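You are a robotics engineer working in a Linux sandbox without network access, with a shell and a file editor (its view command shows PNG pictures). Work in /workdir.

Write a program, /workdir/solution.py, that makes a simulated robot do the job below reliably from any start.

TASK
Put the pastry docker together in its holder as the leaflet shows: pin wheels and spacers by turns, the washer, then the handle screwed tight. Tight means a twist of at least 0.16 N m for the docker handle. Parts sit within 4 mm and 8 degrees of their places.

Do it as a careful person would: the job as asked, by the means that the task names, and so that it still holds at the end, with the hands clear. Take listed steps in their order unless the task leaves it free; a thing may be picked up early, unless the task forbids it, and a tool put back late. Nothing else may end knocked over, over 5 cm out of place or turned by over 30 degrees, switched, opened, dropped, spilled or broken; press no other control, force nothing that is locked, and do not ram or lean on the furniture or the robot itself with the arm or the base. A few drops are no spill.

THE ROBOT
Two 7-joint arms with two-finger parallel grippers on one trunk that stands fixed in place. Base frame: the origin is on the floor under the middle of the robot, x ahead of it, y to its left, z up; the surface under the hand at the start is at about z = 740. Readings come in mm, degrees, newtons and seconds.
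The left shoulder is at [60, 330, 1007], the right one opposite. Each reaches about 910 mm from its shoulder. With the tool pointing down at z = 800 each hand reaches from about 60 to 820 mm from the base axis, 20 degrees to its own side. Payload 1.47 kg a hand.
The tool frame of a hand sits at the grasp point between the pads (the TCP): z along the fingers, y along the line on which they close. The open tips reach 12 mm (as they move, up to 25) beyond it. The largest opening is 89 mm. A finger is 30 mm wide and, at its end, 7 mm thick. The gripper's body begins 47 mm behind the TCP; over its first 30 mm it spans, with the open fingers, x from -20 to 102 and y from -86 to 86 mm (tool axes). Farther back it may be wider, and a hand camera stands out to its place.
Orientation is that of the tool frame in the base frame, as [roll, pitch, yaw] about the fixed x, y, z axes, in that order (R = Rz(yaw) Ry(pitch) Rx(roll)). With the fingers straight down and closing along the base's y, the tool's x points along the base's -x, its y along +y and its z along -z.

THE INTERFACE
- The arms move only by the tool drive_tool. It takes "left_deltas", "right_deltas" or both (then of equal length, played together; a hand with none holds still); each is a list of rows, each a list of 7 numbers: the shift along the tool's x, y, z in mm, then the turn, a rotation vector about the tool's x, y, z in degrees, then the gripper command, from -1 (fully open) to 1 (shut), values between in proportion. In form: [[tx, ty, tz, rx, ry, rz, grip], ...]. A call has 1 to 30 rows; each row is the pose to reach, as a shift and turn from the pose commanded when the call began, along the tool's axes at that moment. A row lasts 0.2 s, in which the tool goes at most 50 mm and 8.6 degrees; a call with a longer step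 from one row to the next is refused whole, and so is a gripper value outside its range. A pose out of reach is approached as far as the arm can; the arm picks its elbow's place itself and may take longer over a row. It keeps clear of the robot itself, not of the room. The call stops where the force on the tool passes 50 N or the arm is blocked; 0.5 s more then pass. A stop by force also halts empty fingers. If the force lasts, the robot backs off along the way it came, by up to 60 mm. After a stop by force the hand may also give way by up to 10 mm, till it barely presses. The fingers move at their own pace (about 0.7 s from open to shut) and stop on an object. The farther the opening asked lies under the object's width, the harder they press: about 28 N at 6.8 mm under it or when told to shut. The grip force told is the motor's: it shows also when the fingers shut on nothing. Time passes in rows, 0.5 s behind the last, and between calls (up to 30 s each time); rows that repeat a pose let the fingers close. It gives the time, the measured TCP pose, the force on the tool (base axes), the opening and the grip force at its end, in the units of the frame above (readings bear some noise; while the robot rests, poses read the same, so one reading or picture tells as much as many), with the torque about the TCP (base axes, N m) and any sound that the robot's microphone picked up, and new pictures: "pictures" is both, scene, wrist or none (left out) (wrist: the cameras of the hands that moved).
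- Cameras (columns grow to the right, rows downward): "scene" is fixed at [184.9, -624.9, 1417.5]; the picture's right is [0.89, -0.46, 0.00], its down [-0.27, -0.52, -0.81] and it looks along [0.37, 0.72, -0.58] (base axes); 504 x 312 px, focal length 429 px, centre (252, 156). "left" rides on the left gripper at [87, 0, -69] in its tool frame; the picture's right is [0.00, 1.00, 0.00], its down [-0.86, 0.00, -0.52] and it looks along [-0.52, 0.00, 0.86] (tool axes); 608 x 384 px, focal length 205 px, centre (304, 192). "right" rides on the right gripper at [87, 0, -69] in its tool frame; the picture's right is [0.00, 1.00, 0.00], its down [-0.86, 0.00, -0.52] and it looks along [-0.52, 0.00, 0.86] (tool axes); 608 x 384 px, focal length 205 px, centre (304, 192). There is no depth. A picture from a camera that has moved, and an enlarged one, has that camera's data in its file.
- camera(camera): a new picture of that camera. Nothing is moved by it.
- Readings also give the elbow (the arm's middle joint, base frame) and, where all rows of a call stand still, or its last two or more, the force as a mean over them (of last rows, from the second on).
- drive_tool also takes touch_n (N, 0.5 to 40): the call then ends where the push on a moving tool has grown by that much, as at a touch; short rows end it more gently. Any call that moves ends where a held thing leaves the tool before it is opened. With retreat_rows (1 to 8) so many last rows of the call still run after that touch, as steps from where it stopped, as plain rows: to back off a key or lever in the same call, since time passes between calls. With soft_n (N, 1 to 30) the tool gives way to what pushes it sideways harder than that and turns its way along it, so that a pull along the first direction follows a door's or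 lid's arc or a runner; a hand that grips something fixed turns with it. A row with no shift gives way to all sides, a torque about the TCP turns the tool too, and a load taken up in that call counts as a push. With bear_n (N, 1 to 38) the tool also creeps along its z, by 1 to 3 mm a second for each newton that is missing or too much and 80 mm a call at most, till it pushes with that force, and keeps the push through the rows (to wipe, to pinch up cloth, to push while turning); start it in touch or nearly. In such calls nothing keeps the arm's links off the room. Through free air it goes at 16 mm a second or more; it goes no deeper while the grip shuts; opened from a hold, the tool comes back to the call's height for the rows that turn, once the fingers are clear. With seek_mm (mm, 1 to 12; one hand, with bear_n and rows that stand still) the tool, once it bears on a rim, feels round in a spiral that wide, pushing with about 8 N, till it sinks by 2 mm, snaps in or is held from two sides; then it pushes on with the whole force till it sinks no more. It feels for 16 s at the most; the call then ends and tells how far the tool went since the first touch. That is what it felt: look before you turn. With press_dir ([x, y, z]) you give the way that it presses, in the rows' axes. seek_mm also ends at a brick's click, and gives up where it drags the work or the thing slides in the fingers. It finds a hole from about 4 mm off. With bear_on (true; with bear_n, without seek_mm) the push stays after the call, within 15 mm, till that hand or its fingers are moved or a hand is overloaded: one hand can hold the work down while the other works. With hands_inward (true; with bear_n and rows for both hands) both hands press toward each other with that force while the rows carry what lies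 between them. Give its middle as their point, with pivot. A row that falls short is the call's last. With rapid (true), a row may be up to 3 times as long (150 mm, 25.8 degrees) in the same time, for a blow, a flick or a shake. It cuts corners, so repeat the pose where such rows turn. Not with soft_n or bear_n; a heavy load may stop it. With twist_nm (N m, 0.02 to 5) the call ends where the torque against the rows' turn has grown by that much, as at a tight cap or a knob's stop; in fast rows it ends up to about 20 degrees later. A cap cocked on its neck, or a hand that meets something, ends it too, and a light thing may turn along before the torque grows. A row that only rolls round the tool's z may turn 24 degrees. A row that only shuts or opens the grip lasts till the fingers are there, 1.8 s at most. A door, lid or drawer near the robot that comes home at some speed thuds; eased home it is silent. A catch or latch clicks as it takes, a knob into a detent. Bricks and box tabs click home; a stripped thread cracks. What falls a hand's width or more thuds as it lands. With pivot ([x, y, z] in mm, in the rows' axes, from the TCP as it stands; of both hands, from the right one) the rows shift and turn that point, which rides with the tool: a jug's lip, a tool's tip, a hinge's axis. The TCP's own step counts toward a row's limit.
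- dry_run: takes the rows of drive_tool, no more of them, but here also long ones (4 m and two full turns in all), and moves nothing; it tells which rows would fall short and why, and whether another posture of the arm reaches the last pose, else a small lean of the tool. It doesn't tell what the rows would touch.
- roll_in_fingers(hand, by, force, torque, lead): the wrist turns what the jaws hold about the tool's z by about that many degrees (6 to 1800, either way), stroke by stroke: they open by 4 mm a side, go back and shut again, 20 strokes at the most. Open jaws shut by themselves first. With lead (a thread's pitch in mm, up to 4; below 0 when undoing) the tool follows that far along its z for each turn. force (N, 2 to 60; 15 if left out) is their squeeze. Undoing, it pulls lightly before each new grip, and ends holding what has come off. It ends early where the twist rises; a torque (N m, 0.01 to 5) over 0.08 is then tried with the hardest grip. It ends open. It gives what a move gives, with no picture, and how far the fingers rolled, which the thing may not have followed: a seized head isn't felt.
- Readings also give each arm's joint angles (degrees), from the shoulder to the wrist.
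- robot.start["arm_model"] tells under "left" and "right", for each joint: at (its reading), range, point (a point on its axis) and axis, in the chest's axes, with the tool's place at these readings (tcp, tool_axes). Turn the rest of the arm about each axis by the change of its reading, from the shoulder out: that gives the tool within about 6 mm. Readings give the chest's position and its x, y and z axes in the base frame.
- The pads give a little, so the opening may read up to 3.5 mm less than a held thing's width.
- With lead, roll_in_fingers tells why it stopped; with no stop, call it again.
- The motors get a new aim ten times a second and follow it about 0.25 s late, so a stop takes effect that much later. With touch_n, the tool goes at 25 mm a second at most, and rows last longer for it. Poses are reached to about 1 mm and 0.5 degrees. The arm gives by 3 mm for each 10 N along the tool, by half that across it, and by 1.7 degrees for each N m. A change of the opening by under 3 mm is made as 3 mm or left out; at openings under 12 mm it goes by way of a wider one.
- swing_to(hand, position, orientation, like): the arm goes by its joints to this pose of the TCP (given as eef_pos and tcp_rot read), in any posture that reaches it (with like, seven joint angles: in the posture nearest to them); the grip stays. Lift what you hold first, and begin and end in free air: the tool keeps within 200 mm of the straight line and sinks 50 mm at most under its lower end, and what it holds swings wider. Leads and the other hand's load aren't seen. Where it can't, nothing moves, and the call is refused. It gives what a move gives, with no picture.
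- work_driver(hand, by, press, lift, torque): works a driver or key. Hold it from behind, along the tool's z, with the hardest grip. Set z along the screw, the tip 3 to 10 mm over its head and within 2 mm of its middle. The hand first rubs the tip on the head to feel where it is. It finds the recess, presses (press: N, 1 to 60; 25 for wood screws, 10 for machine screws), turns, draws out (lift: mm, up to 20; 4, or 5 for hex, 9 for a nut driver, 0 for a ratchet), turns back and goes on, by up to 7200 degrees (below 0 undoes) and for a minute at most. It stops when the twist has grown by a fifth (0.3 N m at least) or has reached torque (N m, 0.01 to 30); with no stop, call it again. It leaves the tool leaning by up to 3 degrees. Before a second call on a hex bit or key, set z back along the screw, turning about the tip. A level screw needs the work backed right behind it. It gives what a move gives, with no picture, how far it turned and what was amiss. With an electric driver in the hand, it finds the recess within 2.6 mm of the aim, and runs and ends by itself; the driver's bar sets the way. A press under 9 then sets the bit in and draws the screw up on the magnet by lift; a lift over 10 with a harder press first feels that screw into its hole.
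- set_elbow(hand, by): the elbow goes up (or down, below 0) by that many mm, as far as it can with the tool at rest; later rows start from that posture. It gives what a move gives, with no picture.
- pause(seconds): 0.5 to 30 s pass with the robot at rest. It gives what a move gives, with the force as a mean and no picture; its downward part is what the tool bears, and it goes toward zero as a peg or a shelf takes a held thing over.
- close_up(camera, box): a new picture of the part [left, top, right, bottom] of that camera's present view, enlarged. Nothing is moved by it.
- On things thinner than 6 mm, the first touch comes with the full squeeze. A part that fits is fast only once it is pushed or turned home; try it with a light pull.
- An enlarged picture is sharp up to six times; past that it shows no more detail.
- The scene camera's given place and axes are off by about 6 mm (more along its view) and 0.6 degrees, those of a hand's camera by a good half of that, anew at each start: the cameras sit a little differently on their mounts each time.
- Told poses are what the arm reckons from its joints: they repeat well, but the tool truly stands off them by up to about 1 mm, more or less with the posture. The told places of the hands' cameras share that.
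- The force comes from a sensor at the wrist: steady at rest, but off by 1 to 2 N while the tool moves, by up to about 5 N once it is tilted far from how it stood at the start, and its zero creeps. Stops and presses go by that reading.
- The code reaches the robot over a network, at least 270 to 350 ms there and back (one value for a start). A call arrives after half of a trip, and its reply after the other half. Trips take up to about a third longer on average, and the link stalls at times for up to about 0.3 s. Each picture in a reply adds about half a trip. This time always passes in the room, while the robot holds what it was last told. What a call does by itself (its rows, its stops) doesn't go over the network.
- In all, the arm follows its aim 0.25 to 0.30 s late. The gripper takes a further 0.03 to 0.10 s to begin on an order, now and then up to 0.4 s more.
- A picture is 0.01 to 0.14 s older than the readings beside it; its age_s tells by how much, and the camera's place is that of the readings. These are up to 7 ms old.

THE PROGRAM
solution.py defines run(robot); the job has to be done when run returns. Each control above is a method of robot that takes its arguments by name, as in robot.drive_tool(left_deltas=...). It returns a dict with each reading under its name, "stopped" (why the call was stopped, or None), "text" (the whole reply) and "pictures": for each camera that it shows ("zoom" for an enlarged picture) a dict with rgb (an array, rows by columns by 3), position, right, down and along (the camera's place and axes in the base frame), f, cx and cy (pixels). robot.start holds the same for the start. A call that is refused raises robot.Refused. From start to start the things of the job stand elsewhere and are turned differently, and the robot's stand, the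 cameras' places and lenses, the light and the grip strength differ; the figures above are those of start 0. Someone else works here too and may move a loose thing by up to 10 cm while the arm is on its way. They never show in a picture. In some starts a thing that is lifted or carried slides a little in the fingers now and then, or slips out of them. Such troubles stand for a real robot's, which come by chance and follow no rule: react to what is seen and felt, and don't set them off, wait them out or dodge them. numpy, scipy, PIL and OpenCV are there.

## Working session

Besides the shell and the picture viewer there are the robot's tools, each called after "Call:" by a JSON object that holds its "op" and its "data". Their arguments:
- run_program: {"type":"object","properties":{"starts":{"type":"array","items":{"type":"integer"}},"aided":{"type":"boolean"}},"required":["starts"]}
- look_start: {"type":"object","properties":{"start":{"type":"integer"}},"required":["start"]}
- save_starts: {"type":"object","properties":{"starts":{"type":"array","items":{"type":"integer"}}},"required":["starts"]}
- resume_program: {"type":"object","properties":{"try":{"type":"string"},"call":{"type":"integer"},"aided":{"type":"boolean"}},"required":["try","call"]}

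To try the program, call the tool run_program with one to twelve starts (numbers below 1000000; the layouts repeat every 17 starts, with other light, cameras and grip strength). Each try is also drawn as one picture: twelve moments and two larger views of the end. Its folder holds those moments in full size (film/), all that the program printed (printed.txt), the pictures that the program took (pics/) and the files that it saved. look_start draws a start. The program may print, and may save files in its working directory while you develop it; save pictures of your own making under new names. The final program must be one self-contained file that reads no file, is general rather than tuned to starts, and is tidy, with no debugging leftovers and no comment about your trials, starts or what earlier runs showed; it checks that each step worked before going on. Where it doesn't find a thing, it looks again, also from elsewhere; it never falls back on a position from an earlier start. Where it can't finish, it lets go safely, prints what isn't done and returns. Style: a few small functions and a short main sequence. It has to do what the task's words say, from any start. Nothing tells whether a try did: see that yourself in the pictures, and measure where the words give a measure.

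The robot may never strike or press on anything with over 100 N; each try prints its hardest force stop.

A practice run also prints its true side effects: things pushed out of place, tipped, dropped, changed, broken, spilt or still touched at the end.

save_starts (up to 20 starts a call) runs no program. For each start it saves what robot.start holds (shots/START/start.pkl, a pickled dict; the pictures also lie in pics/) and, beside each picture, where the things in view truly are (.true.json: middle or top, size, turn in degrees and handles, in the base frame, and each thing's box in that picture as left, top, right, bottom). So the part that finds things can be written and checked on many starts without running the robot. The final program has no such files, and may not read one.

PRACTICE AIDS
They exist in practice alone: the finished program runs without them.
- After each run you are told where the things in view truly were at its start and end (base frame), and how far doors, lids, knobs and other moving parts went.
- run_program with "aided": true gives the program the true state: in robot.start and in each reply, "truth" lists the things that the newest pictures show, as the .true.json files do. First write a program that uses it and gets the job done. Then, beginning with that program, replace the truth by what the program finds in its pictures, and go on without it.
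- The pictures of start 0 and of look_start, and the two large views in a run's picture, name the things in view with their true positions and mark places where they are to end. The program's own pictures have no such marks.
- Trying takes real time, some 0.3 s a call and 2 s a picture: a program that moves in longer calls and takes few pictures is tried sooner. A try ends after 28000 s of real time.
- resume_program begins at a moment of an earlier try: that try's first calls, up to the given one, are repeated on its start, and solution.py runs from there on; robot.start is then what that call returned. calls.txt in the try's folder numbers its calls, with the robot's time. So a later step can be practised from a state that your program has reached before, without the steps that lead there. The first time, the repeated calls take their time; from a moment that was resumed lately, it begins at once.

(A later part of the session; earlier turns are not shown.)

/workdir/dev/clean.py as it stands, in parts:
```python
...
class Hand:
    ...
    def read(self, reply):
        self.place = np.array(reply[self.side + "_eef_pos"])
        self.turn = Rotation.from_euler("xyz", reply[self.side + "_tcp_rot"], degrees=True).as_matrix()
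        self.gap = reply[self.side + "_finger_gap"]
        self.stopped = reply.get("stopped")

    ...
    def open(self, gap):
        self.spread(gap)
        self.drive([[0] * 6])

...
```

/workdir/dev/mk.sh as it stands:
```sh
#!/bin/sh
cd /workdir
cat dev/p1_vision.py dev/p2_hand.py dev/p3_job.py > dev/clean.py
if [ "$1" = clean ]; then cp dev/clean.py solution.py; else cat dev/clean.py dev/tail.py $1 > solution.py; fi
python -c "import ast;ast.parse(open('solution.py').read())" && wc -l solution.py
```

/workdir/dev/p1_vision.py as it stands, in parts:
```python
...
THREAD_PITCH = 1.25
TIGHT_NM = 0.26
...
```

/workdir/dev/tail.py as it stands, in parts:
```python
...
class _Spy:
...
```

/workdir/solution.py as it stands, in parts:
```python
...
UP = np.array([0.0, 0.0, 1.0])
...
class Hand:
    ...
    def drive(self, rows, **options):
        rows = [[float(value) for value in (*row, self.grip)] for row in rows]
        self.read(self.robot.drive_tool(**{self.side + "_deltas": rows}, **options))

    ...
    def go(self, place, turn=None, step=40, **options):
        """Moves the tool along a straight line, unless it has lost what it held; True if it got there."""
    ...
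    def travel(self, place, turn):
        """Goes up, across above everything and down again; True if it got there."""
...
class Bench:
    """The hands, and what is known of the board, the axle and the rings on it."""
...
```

Call:
{"op": "run_program", "data": {"starts": [1012,1013,1014,1015,1016], "aided": false}}

```text
start 1012: the program ran to its end; ended at 668 s after 321 calls; force stops 0; side effects: none; picture: runs/031_start1012/film.png
truly, at the start (base frame, mm): pin wheel middle [675.0, 95.0, 767.0], turned -90.0 degrees; spacer middle [505.0, -230.0, 764.0], turned -90.0 degrees; pin wheel middle [675.0, -5.0, 767.0], turned -83.0 degrees; spacer middle [505.0, -295.0, 764.0], turned -90.0 degrees; pin wheel middle [585.0, 95.0, 767.0], turned -76.0 degrees; spacer middle [575.0, -230.0, 764.0], turned -90.0 degrees; pin wheel middle [585.0, -5.0, 767.0], turned -69.0 degrees; spacer middle [575.0, -295.0, 764.0], turned -90.0 degrees; pin wheel middle [502.0, 45.0, 767.0], turned -62.0 degrees; brass washer middle [655.0, -230.0, 764.0], turned -90.0 degrees; docker handle middle [700.0, -351.0, 768.0], turned -173.0 degrees; docker axle middle [590.0, -120.0, 844.0], turned -90.0 degrees; green prep board middle [590.0, -120.0, 770.0], turned -90.0 degrees
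truly, at the end (base frame, mm): pin wheel middle [590.0, -120.0, 891.0], turned -91.0 degrees; pin wheel middle [590.0, -120.0, 832.0], turned -90.0 degrees; pin wheel middle [590.0, -120.0, 911.0], turned -77.0 degrees; pin wheel middle [590.0, -120.0, 852.0], turned -76.0 degrees; spacer middle [590.0, -120.0, 901.0], turned -95.0 degrees; pin wheel middle [590.0, -120.0, 871.0], turned -62.0 degrees; brass washer middle [590.0, -120.0, 917.0], turned -90.0 degrees; docker handle middle [590.0, -120.0, 957.0], turned -26.0 degrees; docker axle middle [590.0, -120.0, 844.0], turned -91.0 degrees; green prep board middle [590.0, -120.0, 770.0], turned -90.0 degrees
The pastry docker is put together and its handle is tight.

start 1013: the program ran to its end; ended at 631 s after 298 calls; force stops 0; side effects: none; picture: runs/031_start1013/film.png
truly, at the start (base frame, mm): pin wheel middle [675.0, 145.0, 767.0], turned -90.0 degrees; spacer middle [505.0, -180.0, 764.0], turned -90.0 degrees; pin wheel middle [675.0, 45.0, 767.0], turned -83.0 degrees; spacer middle [505.0, -245.0, 764.0], turned -90.0 degrees; pin wheel middle [585.0, 145.0, 767.0], turned -76.0 degrees; spacer middle [575.0, -180.0, 764.0], turned -90.0 degrees; pin wheel middle [585.0, 45.0, 767.0], turned -69.0 degrees; spacer middle [574.0, -246.0, 764.0], turned -91.0 degrees; pin wheel middle [502.0, 95.0, 767.0], turned -62.0 degrees; brass washer middle [655.0, -180.0, 764.0], turned -90.0 degrees; docker handle middle [620.0, -243.0, 769.0], turned -111.0 degrees; docker axle middle [590.0, -70.0, 844.0], turned -90.0 degrees
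truly, at the end (base frame, mm): pin wheel middle [590.0, -71.0, 891.0], turned -90.0 degrees; pin wheel middle [590.0, -71.0, 852.0], turned -80.0 degrees; pin wheel middle [590.0, -70.0, 911.0], turned -76.0 degrees; pin wheel middle [590.0, -70.0, 832.0], turned -81.0 degrees; spacer middle [590.0, -71.0, 901.0], turned -20.0 degrees; pin wheel middle [590.0, -71.0, 871.0], turned -62.0 degrees; brass washer middle [590.0, -70.0, 917.0], turned -92.0 degrees; docker handle middle [590.0, -70.0, 957.0], turned -79.0 degrees; docker axle middle [590.0, -70.0, 844.0], turned -92.0 degrees; green prep board middle [590.0, -70.0, 770.0], turned -90.0 degrees
The pastry docker is put together and its handle is tight.

start 1014: the program ran to its end; ended at 616 s after 295 calls; force stops 0; side effects: none; picture: runs/031_start1014/film.png
truly, at the start (base frame, mm): pin wheel middle [675.0, 195.0, 767.0], turned -90.0 degrees; spacer middle [505.0, -130.0, 764.0], turned -90.0 degrees; pin wheel middle [675.0, 95.0, 767.0], turned -83.0 degrees; spacer middle [505.0, -195.0, 764.0], turned -90.0 degrees; pin wheel middle [585.0, 195.0, 767.0], turned -76.0 degrees; spacer middle [575.0, -130.0, 764.0], turned -90.0 degrees; pin wheel middle [585.0, 95.0, 767.0], turned -69.0 degrees; spacer middle [575.0, -195.0, 764.0], turned -90.0 degrees; pin wheel middle [502.0, 145.0, 767.0], turned -62.0 degrees; brass washer middle [655.0, -130.0, 764.0], turned -90.0 degrees; docker handle middle [685.0, -243.0, 768.0], turned 147.0 degrees; docker axle middle [590.0, -20.0, 844.0], turned -90.0 degrees
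truly, at the end (base frame, mm): pin wheel middle [590.0, -21.0, 852.0], turned -91.0 degrees; pin wheel middle [590.0, -20.0, 891.0], turned -82.0 degrees; pin wheel middle [590.0, -21.0, 832.0], turned -72.0 degrees; pin wheel middle [590.0, -21.0, 911.0], turned -69.0 degrees; spacer middle [590.0, -21.0, 901.0], turned -84.0 degrees; pin wheel middle [590.0, -21.0, 871.0], turned -57.0 degrees; brass washer middle [590.0, -21.0, 917.0], turned -89.0 degrees; docker handle middle [590.0, -20.0, 957.0], turned -25.0 degrees; docker axle middle [590.0, -20.0, 844.0], turned -90.0 degrees
The pastry docker is put together and its handle is tight.

start 1015: the program ran to its end; ended at 569 s after 274 calls; force stops 0; side effects: none; picture: runs/031_start1015/film.png
truly, at the start (base frame, mm): pin wheel middle [675.0, 195.0, 767.0], turned -90.0 degrees; spacer middle [505.0, -130.0, 764.0], turned -90.0 degrees; pin wheel middle [675.0, 95.0, 767.0], turned -83.0 degrees; spacer middle [505.0, -195.0, 764.0], turned -90.0 degrees; pin wheel middle [585.0, 195.0, 767.0], turned -76.0 degrees; spacer middle [575.0, -130.0, 764.0], turned -90.0 degrees; pin wheel middle [585.0, 95.0, 767.0], turned -69.0 degrees; spacer middle [575.0, -195.0, 764.0], turned -90.0 degrees; pin wheel middle [502.0, 145.0, 767.0], turned -62.0 degrees; brass washer middle [655.0, -130.0, 764.0], turned -90.0 degrees; docker handle middle [665.0, -230.0, 791.0], turned -90.0 degrees; docker axle middle [590.0, -20.0, 844.0], turned -90.0 degrees; green prep board middle [590.0, -20.0, 770.0], turned -90.0 degrees
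truly, at the end (base frame, mm): pin wheel middle [590.0, -21.0, 891.0], turned -91.0 degrees; pin wheel middle [590.0, -20.0, 832.0], turned -83.0 degrees; pin wheel middle [590.0, -20.0, 911.0], turned -76.0 degrees; pin wheel middle [590.0, -21.0, 852.0], turned -71.0 degrees; spacer middle [590.0, -20.0, 901.0], turned -97.0 degrees; pin wheel middle [590.0, -20.0, 871.0], turned -61.0 degrees; brass washer middle [590.0, -20.0, 917.0], turned -111.0 degrees; docker handle middle [590.0, -20.0, 957.0], turned -88.0 degrees; docker axle middle [590.0, -20.0, 844.0], turned -91.0 degrees
The pastry docker is put together and its handle is tight.

start 1016: the program ran to its end; ended at 668 s after 323 calls; force stops 0; side effects: none; picture: runs/031_start1016/film.png
truly, at the start (base frame, mm): pin wheel middle [675.0, 195.0, 767.0], turned -90.0 degrees; spacer middle [505.0, -130.0, 764.0], turned -90.0 degrees; pin wheel middle [675.0, 95.0, 767.0], turned -83.0 degrees; spacer middle [505.0, -195.0, 764.0], turned -90.0 degrees; pin wheel middle [585.0, 195.0, 767.0], turned -76.0 degrees; spacer middle [575.0, -130.0, 764.0], turned -90.0 degrees; pin wheel middle [585.0, 95.0, 767.0], turned -69.0 degrees; spacer middle [575.0, -195.0, 764.0], turned -90.0 degrees; pin wheel middle [502.0, 145.0, 767.0], turned -62.0 degrees; brass washer middle [655.0, -130.0, 764.0], turned -90.0 degrees; docker handle middle [626.0, -230.0, 768.0], turned -81.0 degrees; docker axle middle [590.0, -20.0, 844.0], turned -90.0 degrees; green prep board middle [590.0, -20.0, 770.0], turned -90.0 degrees
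truly, at the end (base frame, mm): pin wheel middle [590.0, -21.0, 911.0], turned -91.0 degrees; pin wheel middle [590.0, -20.0, 832.0], turned -84.0 degrees; pin wheel middle [590.0, -20.0, 891.0], turned -76.0 degrees; pin wheel middle [590.0, -20.0, 852.0], turned -71.0 degrees; spacer middle [590.0, -20.0, 901.0], turned -90.0 degrees; pin wheel middle [590.0, -21.0, 871.0], turned -61.0 degrees; brass washer middle [590.0, -20.0, 917.0], turned -91.0 degrees; docker handle middle [590.0, -20.0, 957.0], turned -25.0 degrees; docker axle middle [590.0, -20.0, 844.0], turned -90.0 degrees
The pastry docker is put together and its handle is tight.
```

```bash
cd /workdir; for d in runs/031_start*; do echo $(basename $d) $(awk '{c[$4]++} END {for (k in c) printf "%s=%d ", k, c[k]}' $d/calls.txt); done
for d in runs/03[01]_start*; do n=$(grep swing_to $d/calls.txt | sed -n 3p | cut -d' ' -f1); [ -n "$n" ] && { echo "== $d"; sed -n "$((n-14)),$((n))p" $d/calls.txt | tr '\n' ';'; echo; }; done; ls runs/030_start1009/pics | head -8; ls runs/030_start1009/pics | wc -l; grep -n -B3 -A12 "twist_nm\|ft_torque" dev/base.py | head -50
```

```text
031_start1012 camera=21 drive_tool=222 swing_to=2 roll_in_fingers=2 close_up=74
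031_start1013 camera=19 drive_tool=204 swing_to=2 roll_in_fingers=2 close_up=71
031_start1014 camera=19 drive_tool=202 swing_to=2 roll_in_fingers=2 close_up=70
031_start1015 camera=17 drive_tool=184 swing_to=2 roll_in_fingers=2 close_up=69
031_start1016 camera=21 drive_tool=222 swing_to=2 roll_in_fingers=2 close_up=76
== runs/030_start1009
166 288.1 s drive_tool;167 289.5 s drive_tool;168 291.0 s drive_tool;169 291.3 s close_up;170 293.7 s drive_tool;171 294.8 s drive_tool;172 295.2 s camera;173 295.8 s close_up;174 299.6 s close_up;175 303.6 s drive_tool;176 305.2 s drive_tool;177 305.6 s close_up;178 308.2 s drive_tool;179 310.5 s drive_tool;180 311.6 s swing_to;
== runs/030_start1011
242 399.6 s camera;243 400.2 s close_up;244 404.5 s drive_tool;245 408.9 s drive_tool;246 410.7 s drive_tool;247 411.1 s close_up;248 413.5 s drive_tool;249 416.6 s drive_tool;250 417.9 s drive_tool;251 419.6 s drive_tool;252 421.1 s drive_tool;253 422.8 s drive_tool;254 424.5 s drive_tool;255 428.9 s drive_tool;256 430.2 s swing_to;
000_left.json
000_left.png
000_right.json
000_right.png
000_scene.json
000_scene.png
005_scene.json
005_scene.png
192
46-            if fin: return s.last
47-    def say(s, tag=''):
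48-        r = s.last
49:        print(tag, 't', r['time'], 'cmd', s.p.round(1), 'pos', r[s.side+'_eef_pos'], r[s.side+'_tcp_rot'], 'F', r[s.side+'_force'], 'T', r[s.side+'_ft_torque'], 'gap', r[s.side+'_finger_gap'], r[s.side+'_finger_force'], 'J', r[s.side+'_joint angles'])
50-
51-def project(pic, P):
52-    d = np.asarray(P, float) - pic['position']
53-    z = d @ pic['along']
54-    return np.stack([pic['cx'] + pic['f']*(d @ pic['right'])/z, pic['cy'] + pic['f']*(d @ pic['down'])/z], -1)
55-
56-def keep(name, r):
57-    pickle.dump(r, open(name+'.pkl','wb'))
58-
59-def zoom(robot, cam, pic, P, half, name):
60-    u, v = project(pic, P)
61-    box = [int(max(0,u-half*608/384)), int(max(0,v-half)), int(min(608,u+half*608/384)), int(min(384,v+half))]
```

```bash
cd /workdir; ls runs/030_start1009/pics | grep -E "^1[789].*png" | tr '\n' ' '; echo; ls runs/030_start1011/pics | grep -E "^2[4-7].*png" | tr '\n' ' '; python - <<'EOF'
from PIL import Image, ImageDraw
import glob, os
def pics(run, lo, hi):
    return [p for p in sorted(glob.glob(f"runs/{run}/pics/*.png")) if lo <= int(os.path.basename(p)[:3]) <= hi and "zoom" in p]
rows = [pics("030_start1009", 173, 196)[:7], pics("030_start1011", 243, 275)[:7]]
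rows = [r[:4] for r in rows[:1]] + [rows[0][4:]] + [rows[1][:4], rows[1][4:]]
W, H = 380, 240
m = Image.new("RGB", (4 * W, 4 * H))
for j, r in enumerate(rows):
    for i, p in enumerate(r):
        im = Image.open(p).resize((W, H)); ImageDraw.Draw(im).text((4, 4), p[14:18] + " " + os.path.basename(p), fill="yellow"); m.paste(im, (i * W, j * H))
m.save("v/retries.png")
EOF
```

```text
170_zoom.png 178_zoom.png 181_left.png 182_zoom.png 185_zoom.png 193_zoom.png 194_zoom.png 
243_zoom.png 244_zoom.png 252_zoom.png 255_right.png 256_zoom.png 257_zoom.png 260_zoom.png 268_zoom.png 269_zoom.png 276_zoom.png 
```

View /workdir/v/retries.png

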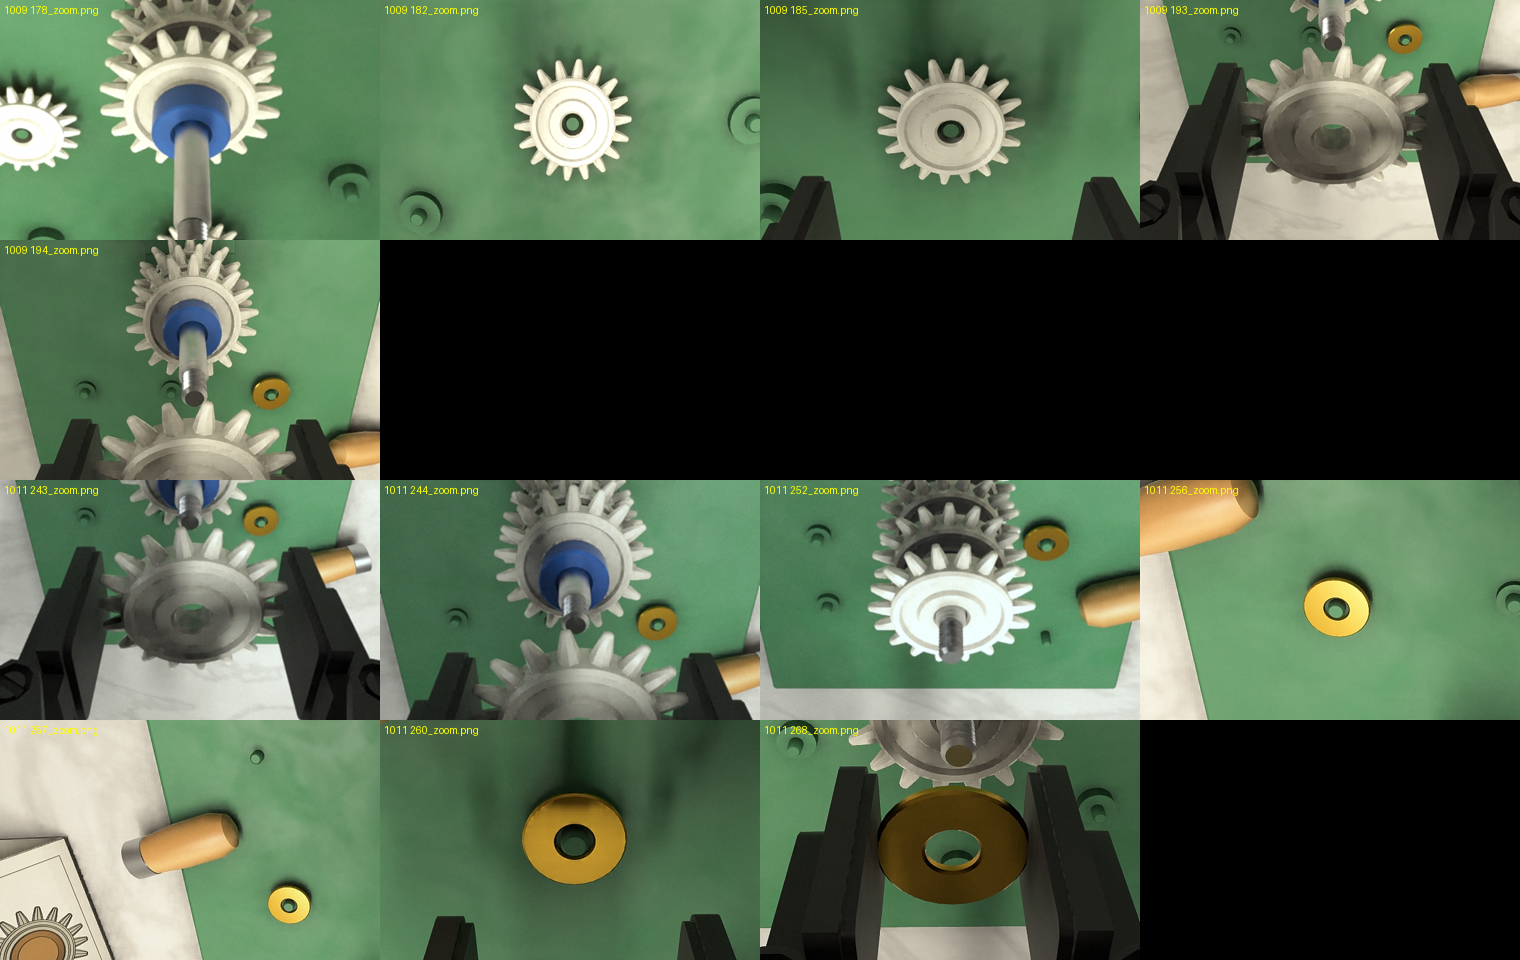

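```bash
cd /workdir; python - <<'EOF'
from PIL import Image, ImageDraw
import glob, os
def pics(run, lo, hi):
    calls = [int(l.split()[0]) for l in open(f"runs/{run}/calls.txt") if l.split()[3] in ("camera", "close_up")]
    files = [p for p in sorted(glob.glob(f"runs/{run}/pics/*.png")) if not os.path.basename(p).startswith("000")]
    print(len(calls), len(files))
    return [(c, p) for c, p in zip(calls, files) if lo <= c <= hi]
rows = pics("030_start1009", 172, 196)[:8], pics("030_start1011", 242, 275)[:8]
W, H = 380, 240
m = Image.new("RGB", (4 * W, 4 * H))
for j, r in enumerate(rows):
    for i, (c, p) in enumerate(r):
        im = Image.open(p).resize((W, H)); ImageDraw.Draw(im).text((4, 4), p[14:18] + " call %d" % c, fill="red"); m.paste(im, (i % 4 * W, (2 * j + i // 4) * H))
m.save("v/retries2.png")
EOF
```

```text
93 93
92 92
```

View /workdir/v/retries2.png

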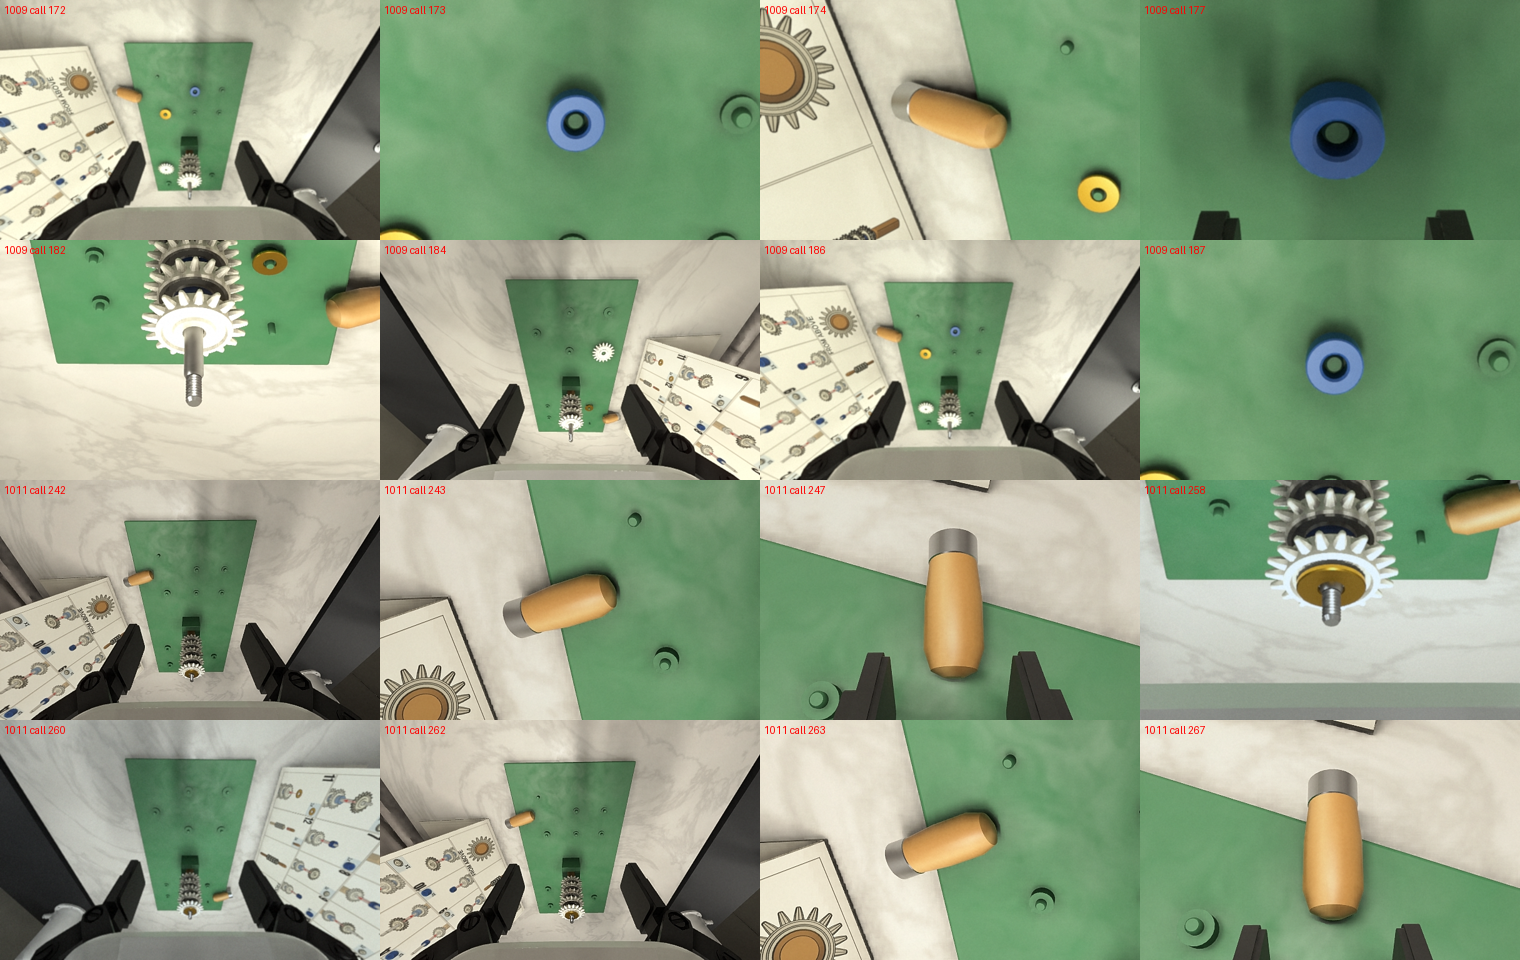

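```bash
cd /workdir; for d in runs/03[01]_start*; do echo $(basename $d) $(awk '$4=="camera"{c++; if (c>5) printf "%d ", $1-p; p=$1} $4=="roll_in_fingers"&&!r{r=1; printf "| %d", $1-p}' $d/calls.txt); done
cp solution.py dev/final.py
cat > dev/x_torque.py <<'EOF'

def run(robot):
    try:
        spy = _Spy(robot)
        spy.start = dict(robot.pause(seconds=0.5), pictures={s: robot.camera(camera=s)["pictures"][s] for s in ("left", "right")})
        hand = Bench(spy).hands[1]
        def handle():
            return [t for t in robot.camera(camera="scene")["truth"] if t["name"] == "docker handle"][0]
        c = np.array(handle()["centre"], float)
        hand.travel(c + 75 * UP, hand.square)
        hand.go(c + 8 * UP, step=8, touch_n=6)
        zero = robot.pause(seconds=0.5)["right_ft_torque"][2]
        hand.grip = 1.0
        hand.drive([[0] * 6])
        seen = []
        for _ in range(14):
            hand.drive([[0, 0, 0, 0, 0, -0.8]] * 2)
            seen.append(robot.pause(seconds=0.5)["right_ft_torque"][2] - zero)
        print("undoing torque", " ".join("%.2f" % t for t in seen))
        hand.open(89); hand.go(c + 90 * UP)
    except Exception:
        print(_tb.format_exc()[-300:])
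EOF
dev/mk.sh dev/x_torque.py
```

```text
030_start1000 4 22 23 22 23 22 23 22 23 22 23 2 23 3 25 3 | 18
030_start1001 4 22 23 22 23 22 23 22 23 22 23 2 25 3 25 3 | 18
030_start1002 4 22 23 22 23 22 23 22 23 22 23 2 23 3 25 3 | 18
030_start1003 4 22 23 22 23 22 23 22 23 22 23 2 23 3 25 3 | 18
030_start1004 4 22 23 22 23 22 23 22 23 22 23 2 23 3 | 18
030_start1005 4 22 23 22 23 22 23 22 23 22 23 2 23 3 | 18
030_start1006 4 22 23 22 23 22 23 22 23 22 24 2 25 3 | 18
030_start1007 4 22 22 22 23 22 22 22 23 22 23 2 23 3 | 18
030_start1008 4 22 22 22 23 22 22 23 23 22 23 2 25 3 25 3 | 18
030_start1009 4 22 22 22 23 22 22 22 12 2 23 22 23 2 23 3 | 18
030_start1010 4 22 23 22 23 22 23 22 23 22 23 2 23 3 25 3 | 18
030_start1011 4 22 22 22 23 22 22 22 23 22 23 2 18 2 23 3 | 18
031_start1012 4 22 22 22 23 22 22 22 23 22 23 2 23 3 25 3 | 18
031_start1013 4 22 23 22 23 22 23 22 23 22 24 2 25 3 | 18
031_start1014 4 22 23 22 23 22 23 22 23 22 23 2 23 3 | 18
031_start1015 4 22 24 22 24 22 24 22 24 22 24 2 | 18
031_start1016 4 22 23 22 23 22 23 22 23 22 23 2 23 3 25 3 | 18
1150 solution.py
```

Call:
{"op": "resume_program", "data": {"try": "030_start1005", "call": 295, "aided": true}}

```text
start 1005: the program ran to its end; ended at 662 s after 38 calls; force stops 0; side effects: none; picture: runs/032_start1005/film.png
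truly, at the start (base frame, mm): pin wheel middle [725.0, 195.0, 767.0], turned -90.0 degrees; spacer middle [555.0, -130.0, 764.0], turned -90.0 degrees; pin wheel middle [725.0, 95.0, 767.0], turned -83.0 degrees; spacer middle [555.0, -195.0, 764.0], turned -90.0 degrees; pin wheel middle [635.0, 195.0, 767.0], turned -76.0 degrees; spacer middle [625.0, -130.0, 764.0], turned -90.0 degrees; pin wheel middle [635.0, 95.0, 767.0], turned -69.0 degrees; spacer middle [625.0, -195.0, 764.0], turned -90.0 degrees; pin wheel middle [552.0, 145.0, 767.0], turned -62.0 degrees; brass washer middle [705.0, -130.0, 764.0], turned -90.0 degrees; docker handle middle [745.0, -241.0, 769.0], turned 102.0 degrees; docker axle middle [640.0, -20.0, 844.0], turned -90.0 degrees; green prep board middle [640.0, -20.0, 770.0], turned -90.0 degrees
truly, at the end (base frame, mm): pin wheel middle [640.0, -20.0, 871.0], turned -86.0 degrees; pin wheel middle [640.0, -20.0, 911.0], turned -80.0 degrees; pin wheel middle [640.0, -20.0, 852.0], turned -69.0 degrees; pin wheel middle [640.0, -20.0, 832.0], turned -71.0 degrees; pin wheel middle [640.0, -20.0, 891.0], turned -58.0 degrees; brass washer middle [640.0, -20.0, 917.0], turned -87.0 degrees; docker handle middle [640.0, -20.0, 957.0], turned -48.0 degrees; green prep board middle [640.0, -20.0, 770.0], turned -90.0 degrees; docker leaflet middle [932.0, -79.0, 873.0], turned -100.0 degrees
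undoing torque 0.00 0.00 -0.01 -0.02 -0.02 -0.03 -0.16 -0.19 -0.17 -0.16 -0.17 -0.18 -0.18 -0.19
```

Call:
{"op": "resume_program", "data": {"try": "031_start1013", "call": 298, "aided": true}}

```text
start 1013: the program ran to its end; ended at 685 s after 38 calls; force stops 0; side effects: none; picture: runs/033_start1013/film.png
truly, at the start (base frame, mm): pin wheel middle [675.0, 145.0, 767.0], turned -90.0 degrees; spacer middle [505.0, -180.0, 764.0], turned -90.0 degrees; pin wheel middle [675.0, 45.0, 767.0], turned -83.0 degrees; spacer middle [505.0, -245.0, 764.0], turned -90.0 degrees; pin wheel middle [585.0, 145.0, 767.0], turned -76.0 degrees; spacer middle [575.0, -180.0, 764.0], turned -90.0 degrees; pin wheel middle [585.0, 45.0, 767.0], turned -69.0 degrees; spacer middle [574.0, -246.0, 764.0], turned -91.0 degrees; pin wheel middle [502.0, 95.0, 767.0], turned -62.0 degrees; brass washer middle [655.0, -180.0, 764.0], turned -90.0 degrees; docker handle middle [620.0, -243.0, 769.0], turned -111.0 degrees; docker axle middle [590.0, -70.0, 844.0], turned -90.0 degrees
truly, at the end (base frame, mm): pin wheel middle [590.0, -70.0, 891.0], turned -85.0 degrees; pin wheel middle [590.0, -70.0, 852.0], turned -76.0 degrees; pin wheel middle [590.0, -70.0, 911.0], turned -71.0 degrees; pin wheel middle [590.0, -70.0, 832.0], turned -76.0 degrees; pin wheel middle [590.0, -70.0, 871.0], turned -58.0 degrees; brass washer middle [590.0, -70.0, 917.0], turned -87.0 degrees; docker handle middle [590.0, -70.0, 957.0], turned -70.0 degrees; docker axle middle [590.0, -70.0, 844.0], turned -87.0 degrees; green prep board middle [590.0, -70.0, 770.0], turned -90.0 degrees; docker leaflet middle [855.0, -22.0, 873.0], turned -91.0 degrees
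undoing torque -0.01 -0.01 -0.01 -0.02 -0.01 -0.08 -0.25 -0.28 -0.30 -0.28 -0.29 -0.29 -0.30 -0.29
```

Call:
{"op": "resume_program", "data": {"try": "031_start1016", "call": 323, "aided": true}}

```text
start 1016: the program ran to its end; ended at 722 s after 38 calls; force stops 0; side effects: none; picture: runs/034_start1016/film.png
truly, at the start (base frame, mm): pin wheel middle [675.0, 195.0, 767.0], turned -90.0 degrees; spacer middle [505.0, -130.0, 764.0], turned -90.0 degrees; pin wheel middle [675.0, 95.0, 767.0], turned -83.0 degrees; spacer middle [505.0, -195.0, 764.0], turned -90.0 degrees; pin wheel middle [585.0, 195.0, 767.0], turned -76.0 degrees; spacer middle [575.0, -130.0, 764.0], turned -90.0 degrees; pin wheel middle [585.0, 95.0, 767.0], turned -69.0 degrees; spacer middle [575.0, -195.0, 764.0], turned -90.0 degrees; pin wheel middle [502.0, 145.0, 767.0], turned -62.0 degrees; brass washer middle [655.0, -130.0, 764.0], turned -90.0 degrees; docker handle middle [626.0, -230.0, 768.0], turned -81.0 degrees; docker axle middle [590.0, -20.0, 844.0], turned -90.0 degrees; green prep board middle [590.0, -20.0, 770.0], turned -90.0 degrees
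truly, at the end (base frame, mm): pin wheel middle [590.0, -20.0, 911.0], turned -87.0 degrees; pin wheel middle [590.0, -20.0, 832.0], turned -80.0 degrees; pin wheel middle [590.0, -20.0, 891.0], turned -72.0 degrees; pin wheel middle [590.0, -20.0, 852.0], turned -68.0 degrees; pin wheel middle [590.0, -20.0, 871.0], turned -58.0 degrees; brass washer middle [590.0, -20.0, 917.0], turned -88.0 degrees; docker handle middle [590.0, -20.0, 957.0], turned -15.0 degrees; docker axle middle [590.0, -20.0, 844.0], turned -87.0 degrees; green prep board middle [590.0, -20.0, 770.0], turned -90.0 degrees; docker leaflet middle [888.0, -39.0, 873.0], turned -90.0 degrees
undoing torque 0.00 0.01 0.00 -0.05 -0.17 -0.26 -0.28 -0.29 -0.30 -0.28 -0.29 -0.28 -0.28 -0.29
```

```bash
cd /workdir; cp dev/final.py solution.py; md5sum solution.py runs/031_start1016/solution.py; tail -n 14 solution.py
```

```text
6dc3a4706e54f79ad4346527059aa9a2  solution.py
6dc3a4706e54f79ad4346527059aa9a2  runs/031_start1016/solution.py


def run(robot):
    bench = Bench(robot)
    try:
        survey(bench)
        for shape in RINGS:
            mount_ring(bench, shape)
        mount_handle(bench)
        print("The pastry docker is put together and its handle is tight.")
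    except (Stuck, robot.Refused) as trouble:
        missing = [shape.name for shape in PARTS[len(bench.stack):]]
        print(f"Not finished: {trouble}. Still to be fitted: {', '.join(missing)}.")
    withdraw(bench)
```

```bash
cd /workdir; grep -n -B2 -A3 roll_in runs/030_start1005/calls.txt; cat > dev/x_roll.py <<'EOF'

def run(robot):
    try:
        spy = _Spy(robot)
        spy.start = dict(robot.pause(seconds=0.5), pictures={s: robot.camera(camera=s)["pictures"][s] for s in ("left", "right")})
        hand = Bench(spy).hands[1]
        def handle():
            T = robot.camera(camera="scene")["truth"]
            return [(t["name"], t["centre"], {k: v for k, v in t.items() if "turn" in k}) for t in T if t["name"] in ("docker handle", "docker axle")]
        def extra(r):
            return [l for l in r["text"].split("\n") if l and not l.startswith(("left_", "right_", "chest", "time"))]
        print("grip", spy.start["right_finger_force"], spy.start["right_finger_gap"], hand.place)
        for _ in range(4):
            r = robot.roll_in_fingers(hand="right", by=1800, force=15, torque=TIGHT_NM, lead=THREAD_PITCH)
            print(extra(r), handle())
        hand.read(r)
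        zero = robot.pause(seconds=0.5)["right_ft_torque"][2]
        hand.grip = 1.0
        hand.drive([[0] * 6] * 2)
        seen = []
        for _ in range(10):
            hand.drive([[0, 0, 0, 0, 0, 1.0]] * 2)
            r = robot.pause(seconds=0.5)
            seen.append(r["right_ft_torque"][2] - zero)
        print("tightening torque", " ".join("%.2f" % t for t in seen), r["right_finger_force"], handle())
    except Exception:
        print(_tb.format_exc()[-300:])
EOF
dev/mk.sh dev/x_roll.py
```

```text
286-286 488.5 s drive_tool
287-287 491.6 s drive_tool
288:288 551.8 s roll_in_fingers
289:289 598.6 s roll_in_fingers
290-290 600.1 s drive_tool
291-291 602.7 s drive_tool
292-292 604.8 s drive_tool
1155 solution.py
```

Call:
{"op": "resume_program", "data": {"try": "030_start1005", "call": 287, "aided": true}}

```text
start 1005: the program ran to its end; ended at 655 s after 34 calls; force stops 0; side effects: dk handle is still touched; picture: runs/035_start1005/film.png
truly, at the start (base frame, mm): pin wheel middle [725.0, 195.0, 767.0], turned -90.0 degrees; spacer middle [555.0, -130.0, 764.0], turned -90.0 degrees; pin wheel middle [725.0, 95.0, 767.0], turned -83.0 degrees; spacer middle [555.0, -195.0, 764.0], turned -90.0 degrees; pin wheel middle [635.0, 195.0, 767.0], turned -76.0 degrees; spacer middle [625.0, -130.0, 764.0], turned -90.0 degrees; pin wheel middle [635.0, 95.0, 767.0], turned -69.0 degrees; spacer middle [625.0, -195.0, 764.0], turned -90.0 degrees; pin wheel middle [552.0, 145.0, 767.0], turned -62.0 degrees; brass washer middle [705.0, -130.0, 764.0], turned -90.0 degrees; docker handle middle [745.0, -241.0, 769.0], turned 102.0 degrees; docker axle middle [640.0, -20.0, 844.0], turned -90.0 degrees; green prep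 board middle [640.0, -20.0, 770.0], turned -90.0 degrees
truly, at the end (base frame, mm): pin wheel middle [641.0, -20.0, 872.0], turned -93.0 degrees; pin wheel middle [641.0, -19.0, 911.0], turned -86.0 degrees; pin wheel middle [641.0, -20.0, 852.0], turned -75.0 degrees; pin wheel middle [640.0, -20.0, 832.0], turned -77.0 degrees; pin wheel middle [641.0, -20.0, 891.0], turned -64.0 degrees; brass washer middle [641.0, -19.0, 917.0], turned -93.0 degrees; docker handle middle [641.0, -19.0, 957.0], turned -54.0 degrees; green prep board middle [640.0, -20.0, 770.0], turned -90.0 degrees; docker leaflet middle [932.0, -79.0, 873.0], turned -100.0 degrees
grip 27.3 28.1 [640.7 -20.6 975.5]
['fingers rolled: 950.0', 'strokes: 6'] [('docker handle', [640.0, -20.0, 958.0], {})]
['fingers rolled: 471.0', 'strokes: 5', 'stopped: the twist at the wrist rose to the torque asked for'] [('docker handle', [640.0, -20.0, 957.0], {})]
['fingers rolled: 1.0', 'strokes: 2', 'stopped: the twist at the wrist rose to the torque asked for'] [('docker handle', [640.0, -20.0, 957.0], {})]
['fingers rolled: 2.0', 'strokes: 2', 'stopped: the twist at the wrist rose to the torque asked for'] [('docker handle', [640.0, -20.0, 957.0], {})]
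tightening torque 0.00 0.07 0.22 0.32 0.32 0.31 0.31 0.30 0.27 0.27 27.6 [('docker handle', [641.0, -19.0, 957.0], {})]
```

```bash
cd /workdir; cp dev/final.py solution.py; grep -h "roll_in_fingers" runs/010_start*/log.txt runs/012_start*/log.txt runs/027_start*/log.txt | sed 's/.*gap [0-9.]* //' | cut -c1-230 | sed 's/[0-9]\+ degrees/N degrees/; s/[0-9]\+ strokes/N strokes/' | sort | uniq -c | sort -rn | head -20
```

```text
      9 ['fingers rolled: 940.0', 'strokes: 6']
      6 ['fingers rolled: 950.0', 'strokes: 6']
      4 ['fingers rolled: 495.0', 'strokes: 5', 'stopped: the twist at the wrist rose to the torque asked for']
      3 ['fingers rolled: 498.0', 'strokes: 5', 'stopped: the twist at the wrist rose to the torque asked for']
      3 ['fingers rolled: 496.0', 'strokes: 5', 'stopped: the twist at the wrist rose to the torque asked for']
      2 ['fingers rolled: 930.0', 'strokes: 6']
      1 ['fingers rolled: 520.0', 'strokes: 6', 'stopped: the twist at the wrist rose to the torque asked for']
      1 ['fingers rolled: 511.0', 'strokes: 6', 'stopped: the twist at the wrist rose to the torque asked for']
      1 ['fingers rolled: 507.0', 'strokes: 5', 'stopped: the twist at the wrist rose to the torque asked for']
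      1 ['fingers rolled: 506.0', 'strokes: 5', 'stopped: the twist at the wrist rose to the torque asked for']
      1 ['fingers rolled: 497.0', 'strokes: 5', 'stopped: the twist at the wrist rose to the torque asked for']
      1 ['fingers rolled: 494.0', 'strokes: 5', 'stopped: the twist at the wrist rose to the torque asked for']
      1 ['fingers rolled: 491.0', 'strokes: 5', 'stopped: the twist at the wrist rose to the torque asked for']grep: runs/010_start*/log.txt: No such file or directory
```

```bash
cd /workdir; cat > dev/x_torque.py <<'EOF'

def run(robot):
    spy = _Spy(robot)
    spy.start = dict(robot.pause(seconds=0.5), pictures={s: robot.camera(camera=s)["pictures"][s] for s in ("left", "right")})
    hand = Bench(spy).hands[1]
    zero = robot.pause(seconds=0.5)["right_ft_torque"][2]
    hand.grip = 1.0
    hand.drive([[0] * 6])
    seen = []
    for _ in range(18):
        hand.drive([[0, 0, 0, 0, 0, -0.8]] * 2)
        seen.append(robot.pause(seconds=0.5)["right_ft_torque"][2] - zero)
    print(hand.place, hand.gap, "undoing torque", " ".join("%.2f" % t for t in seen))
    hand.open(89); hand.go(hand.place + 70 * UP)
EOF
dev/mk.sh dev/x_torque.py
```

```text
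1142 solution.py
```

Call:
{"op": "resume_program", "data": {"try": "030_start1005", "call": 289, "aided": true}}

```text
start 1005: the program ran to its end; ended at 655 s after 43 calls; force stops 0; side effects: none; picture: runs/036_start1005/film.png
truly, at the start (base frame, mm): pin wheel middle [725.0, 195.0, 767.0], turned -90.0 degrees; spacer middle [555.0, -130.0, 764.0], turned -90.0 degrees; pin wheel middle [725.0, 95.0, 767.0], turned -83.0 degrees; spacer middle [555.0, -195.0, 764.0], turned -90.0 degrees; pin wheel middle [635.0, 195.0, 767.0], turned -76.0 degrees; spacer middle [625.0, -130.0, 764.0], turned -90.0 degrees; pin wheel middle [635.0, 95.0, 767.0], turned -69.0 degrees; spacer middle [625.0, -195.0, 764.0], turned -90.0 degrees; pin wheel middle [552.0, 145.0, 767.0], turned -62.0 degrees; brass washer middle [705.0, -130.0, 764.0], turned -90.0 degrees; docker handle middle [745.0, -241.0, 769.0], turned 102.0 degrees; docker axle middle [640.0, -20.0, 844.0], turned -90.0 degrees; green prep board middle [640.0, -20.0, 770.0], turned -90.0 degrees
truly, at the end (base frame, mm): pin wheel middle [640.0, -20.0, 871.0], turned -87.0 degrees; pin wheel middle [640.0, -20.0, 911.0], turned -81.0 degrees; pin wheel middle [640.0, -20.0, 852.0], turned -70.0 degrees; pin wheel middle [640.0, -20.0, 832.0], turned -72.0 degrees; pin wheel middle [641.0, -20.0, 891.0], turned -59.0 degrees; brass washer middle [640.0, -20.0, 917.0], turned -88.0 degrees; docker handle middle [640.0, -20.0, 957.0], turned -44.0 degrees; green prep board middle [640.0, -20.0, 770.0], turned -90.0 degrees; docker leaflet middle [932.0, -79.0, 873.0], turned -100.0 degrees
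[642.  -22.1 969.4] 27.4 undoing torque 0.00 -0.01 0.00 -0.01 -0.02 -0.02 -0.11 -0.22 -0.21 -0.26 -0.24 -0.28 -0.28 -0.31 -0.28 -0.31 -0.27 -0.28
```

```bash
cd /workdir; cp dev/final.py solution.py; md5sum solution.py runs/030_start1000/solution.py runs/031_start1016/solution.py; wc -l solution.py
```

```text
6dc3a4706e54f79ad4346527059aa9a2  solution.py
6dc3a4706e54f79ad4346527059aa9a2  runs/030_start1000/solution.py
6dc3a4706e54f79ad4346527059aa9a2  runs/031_start1016/solution.py
1006 solution.py
```

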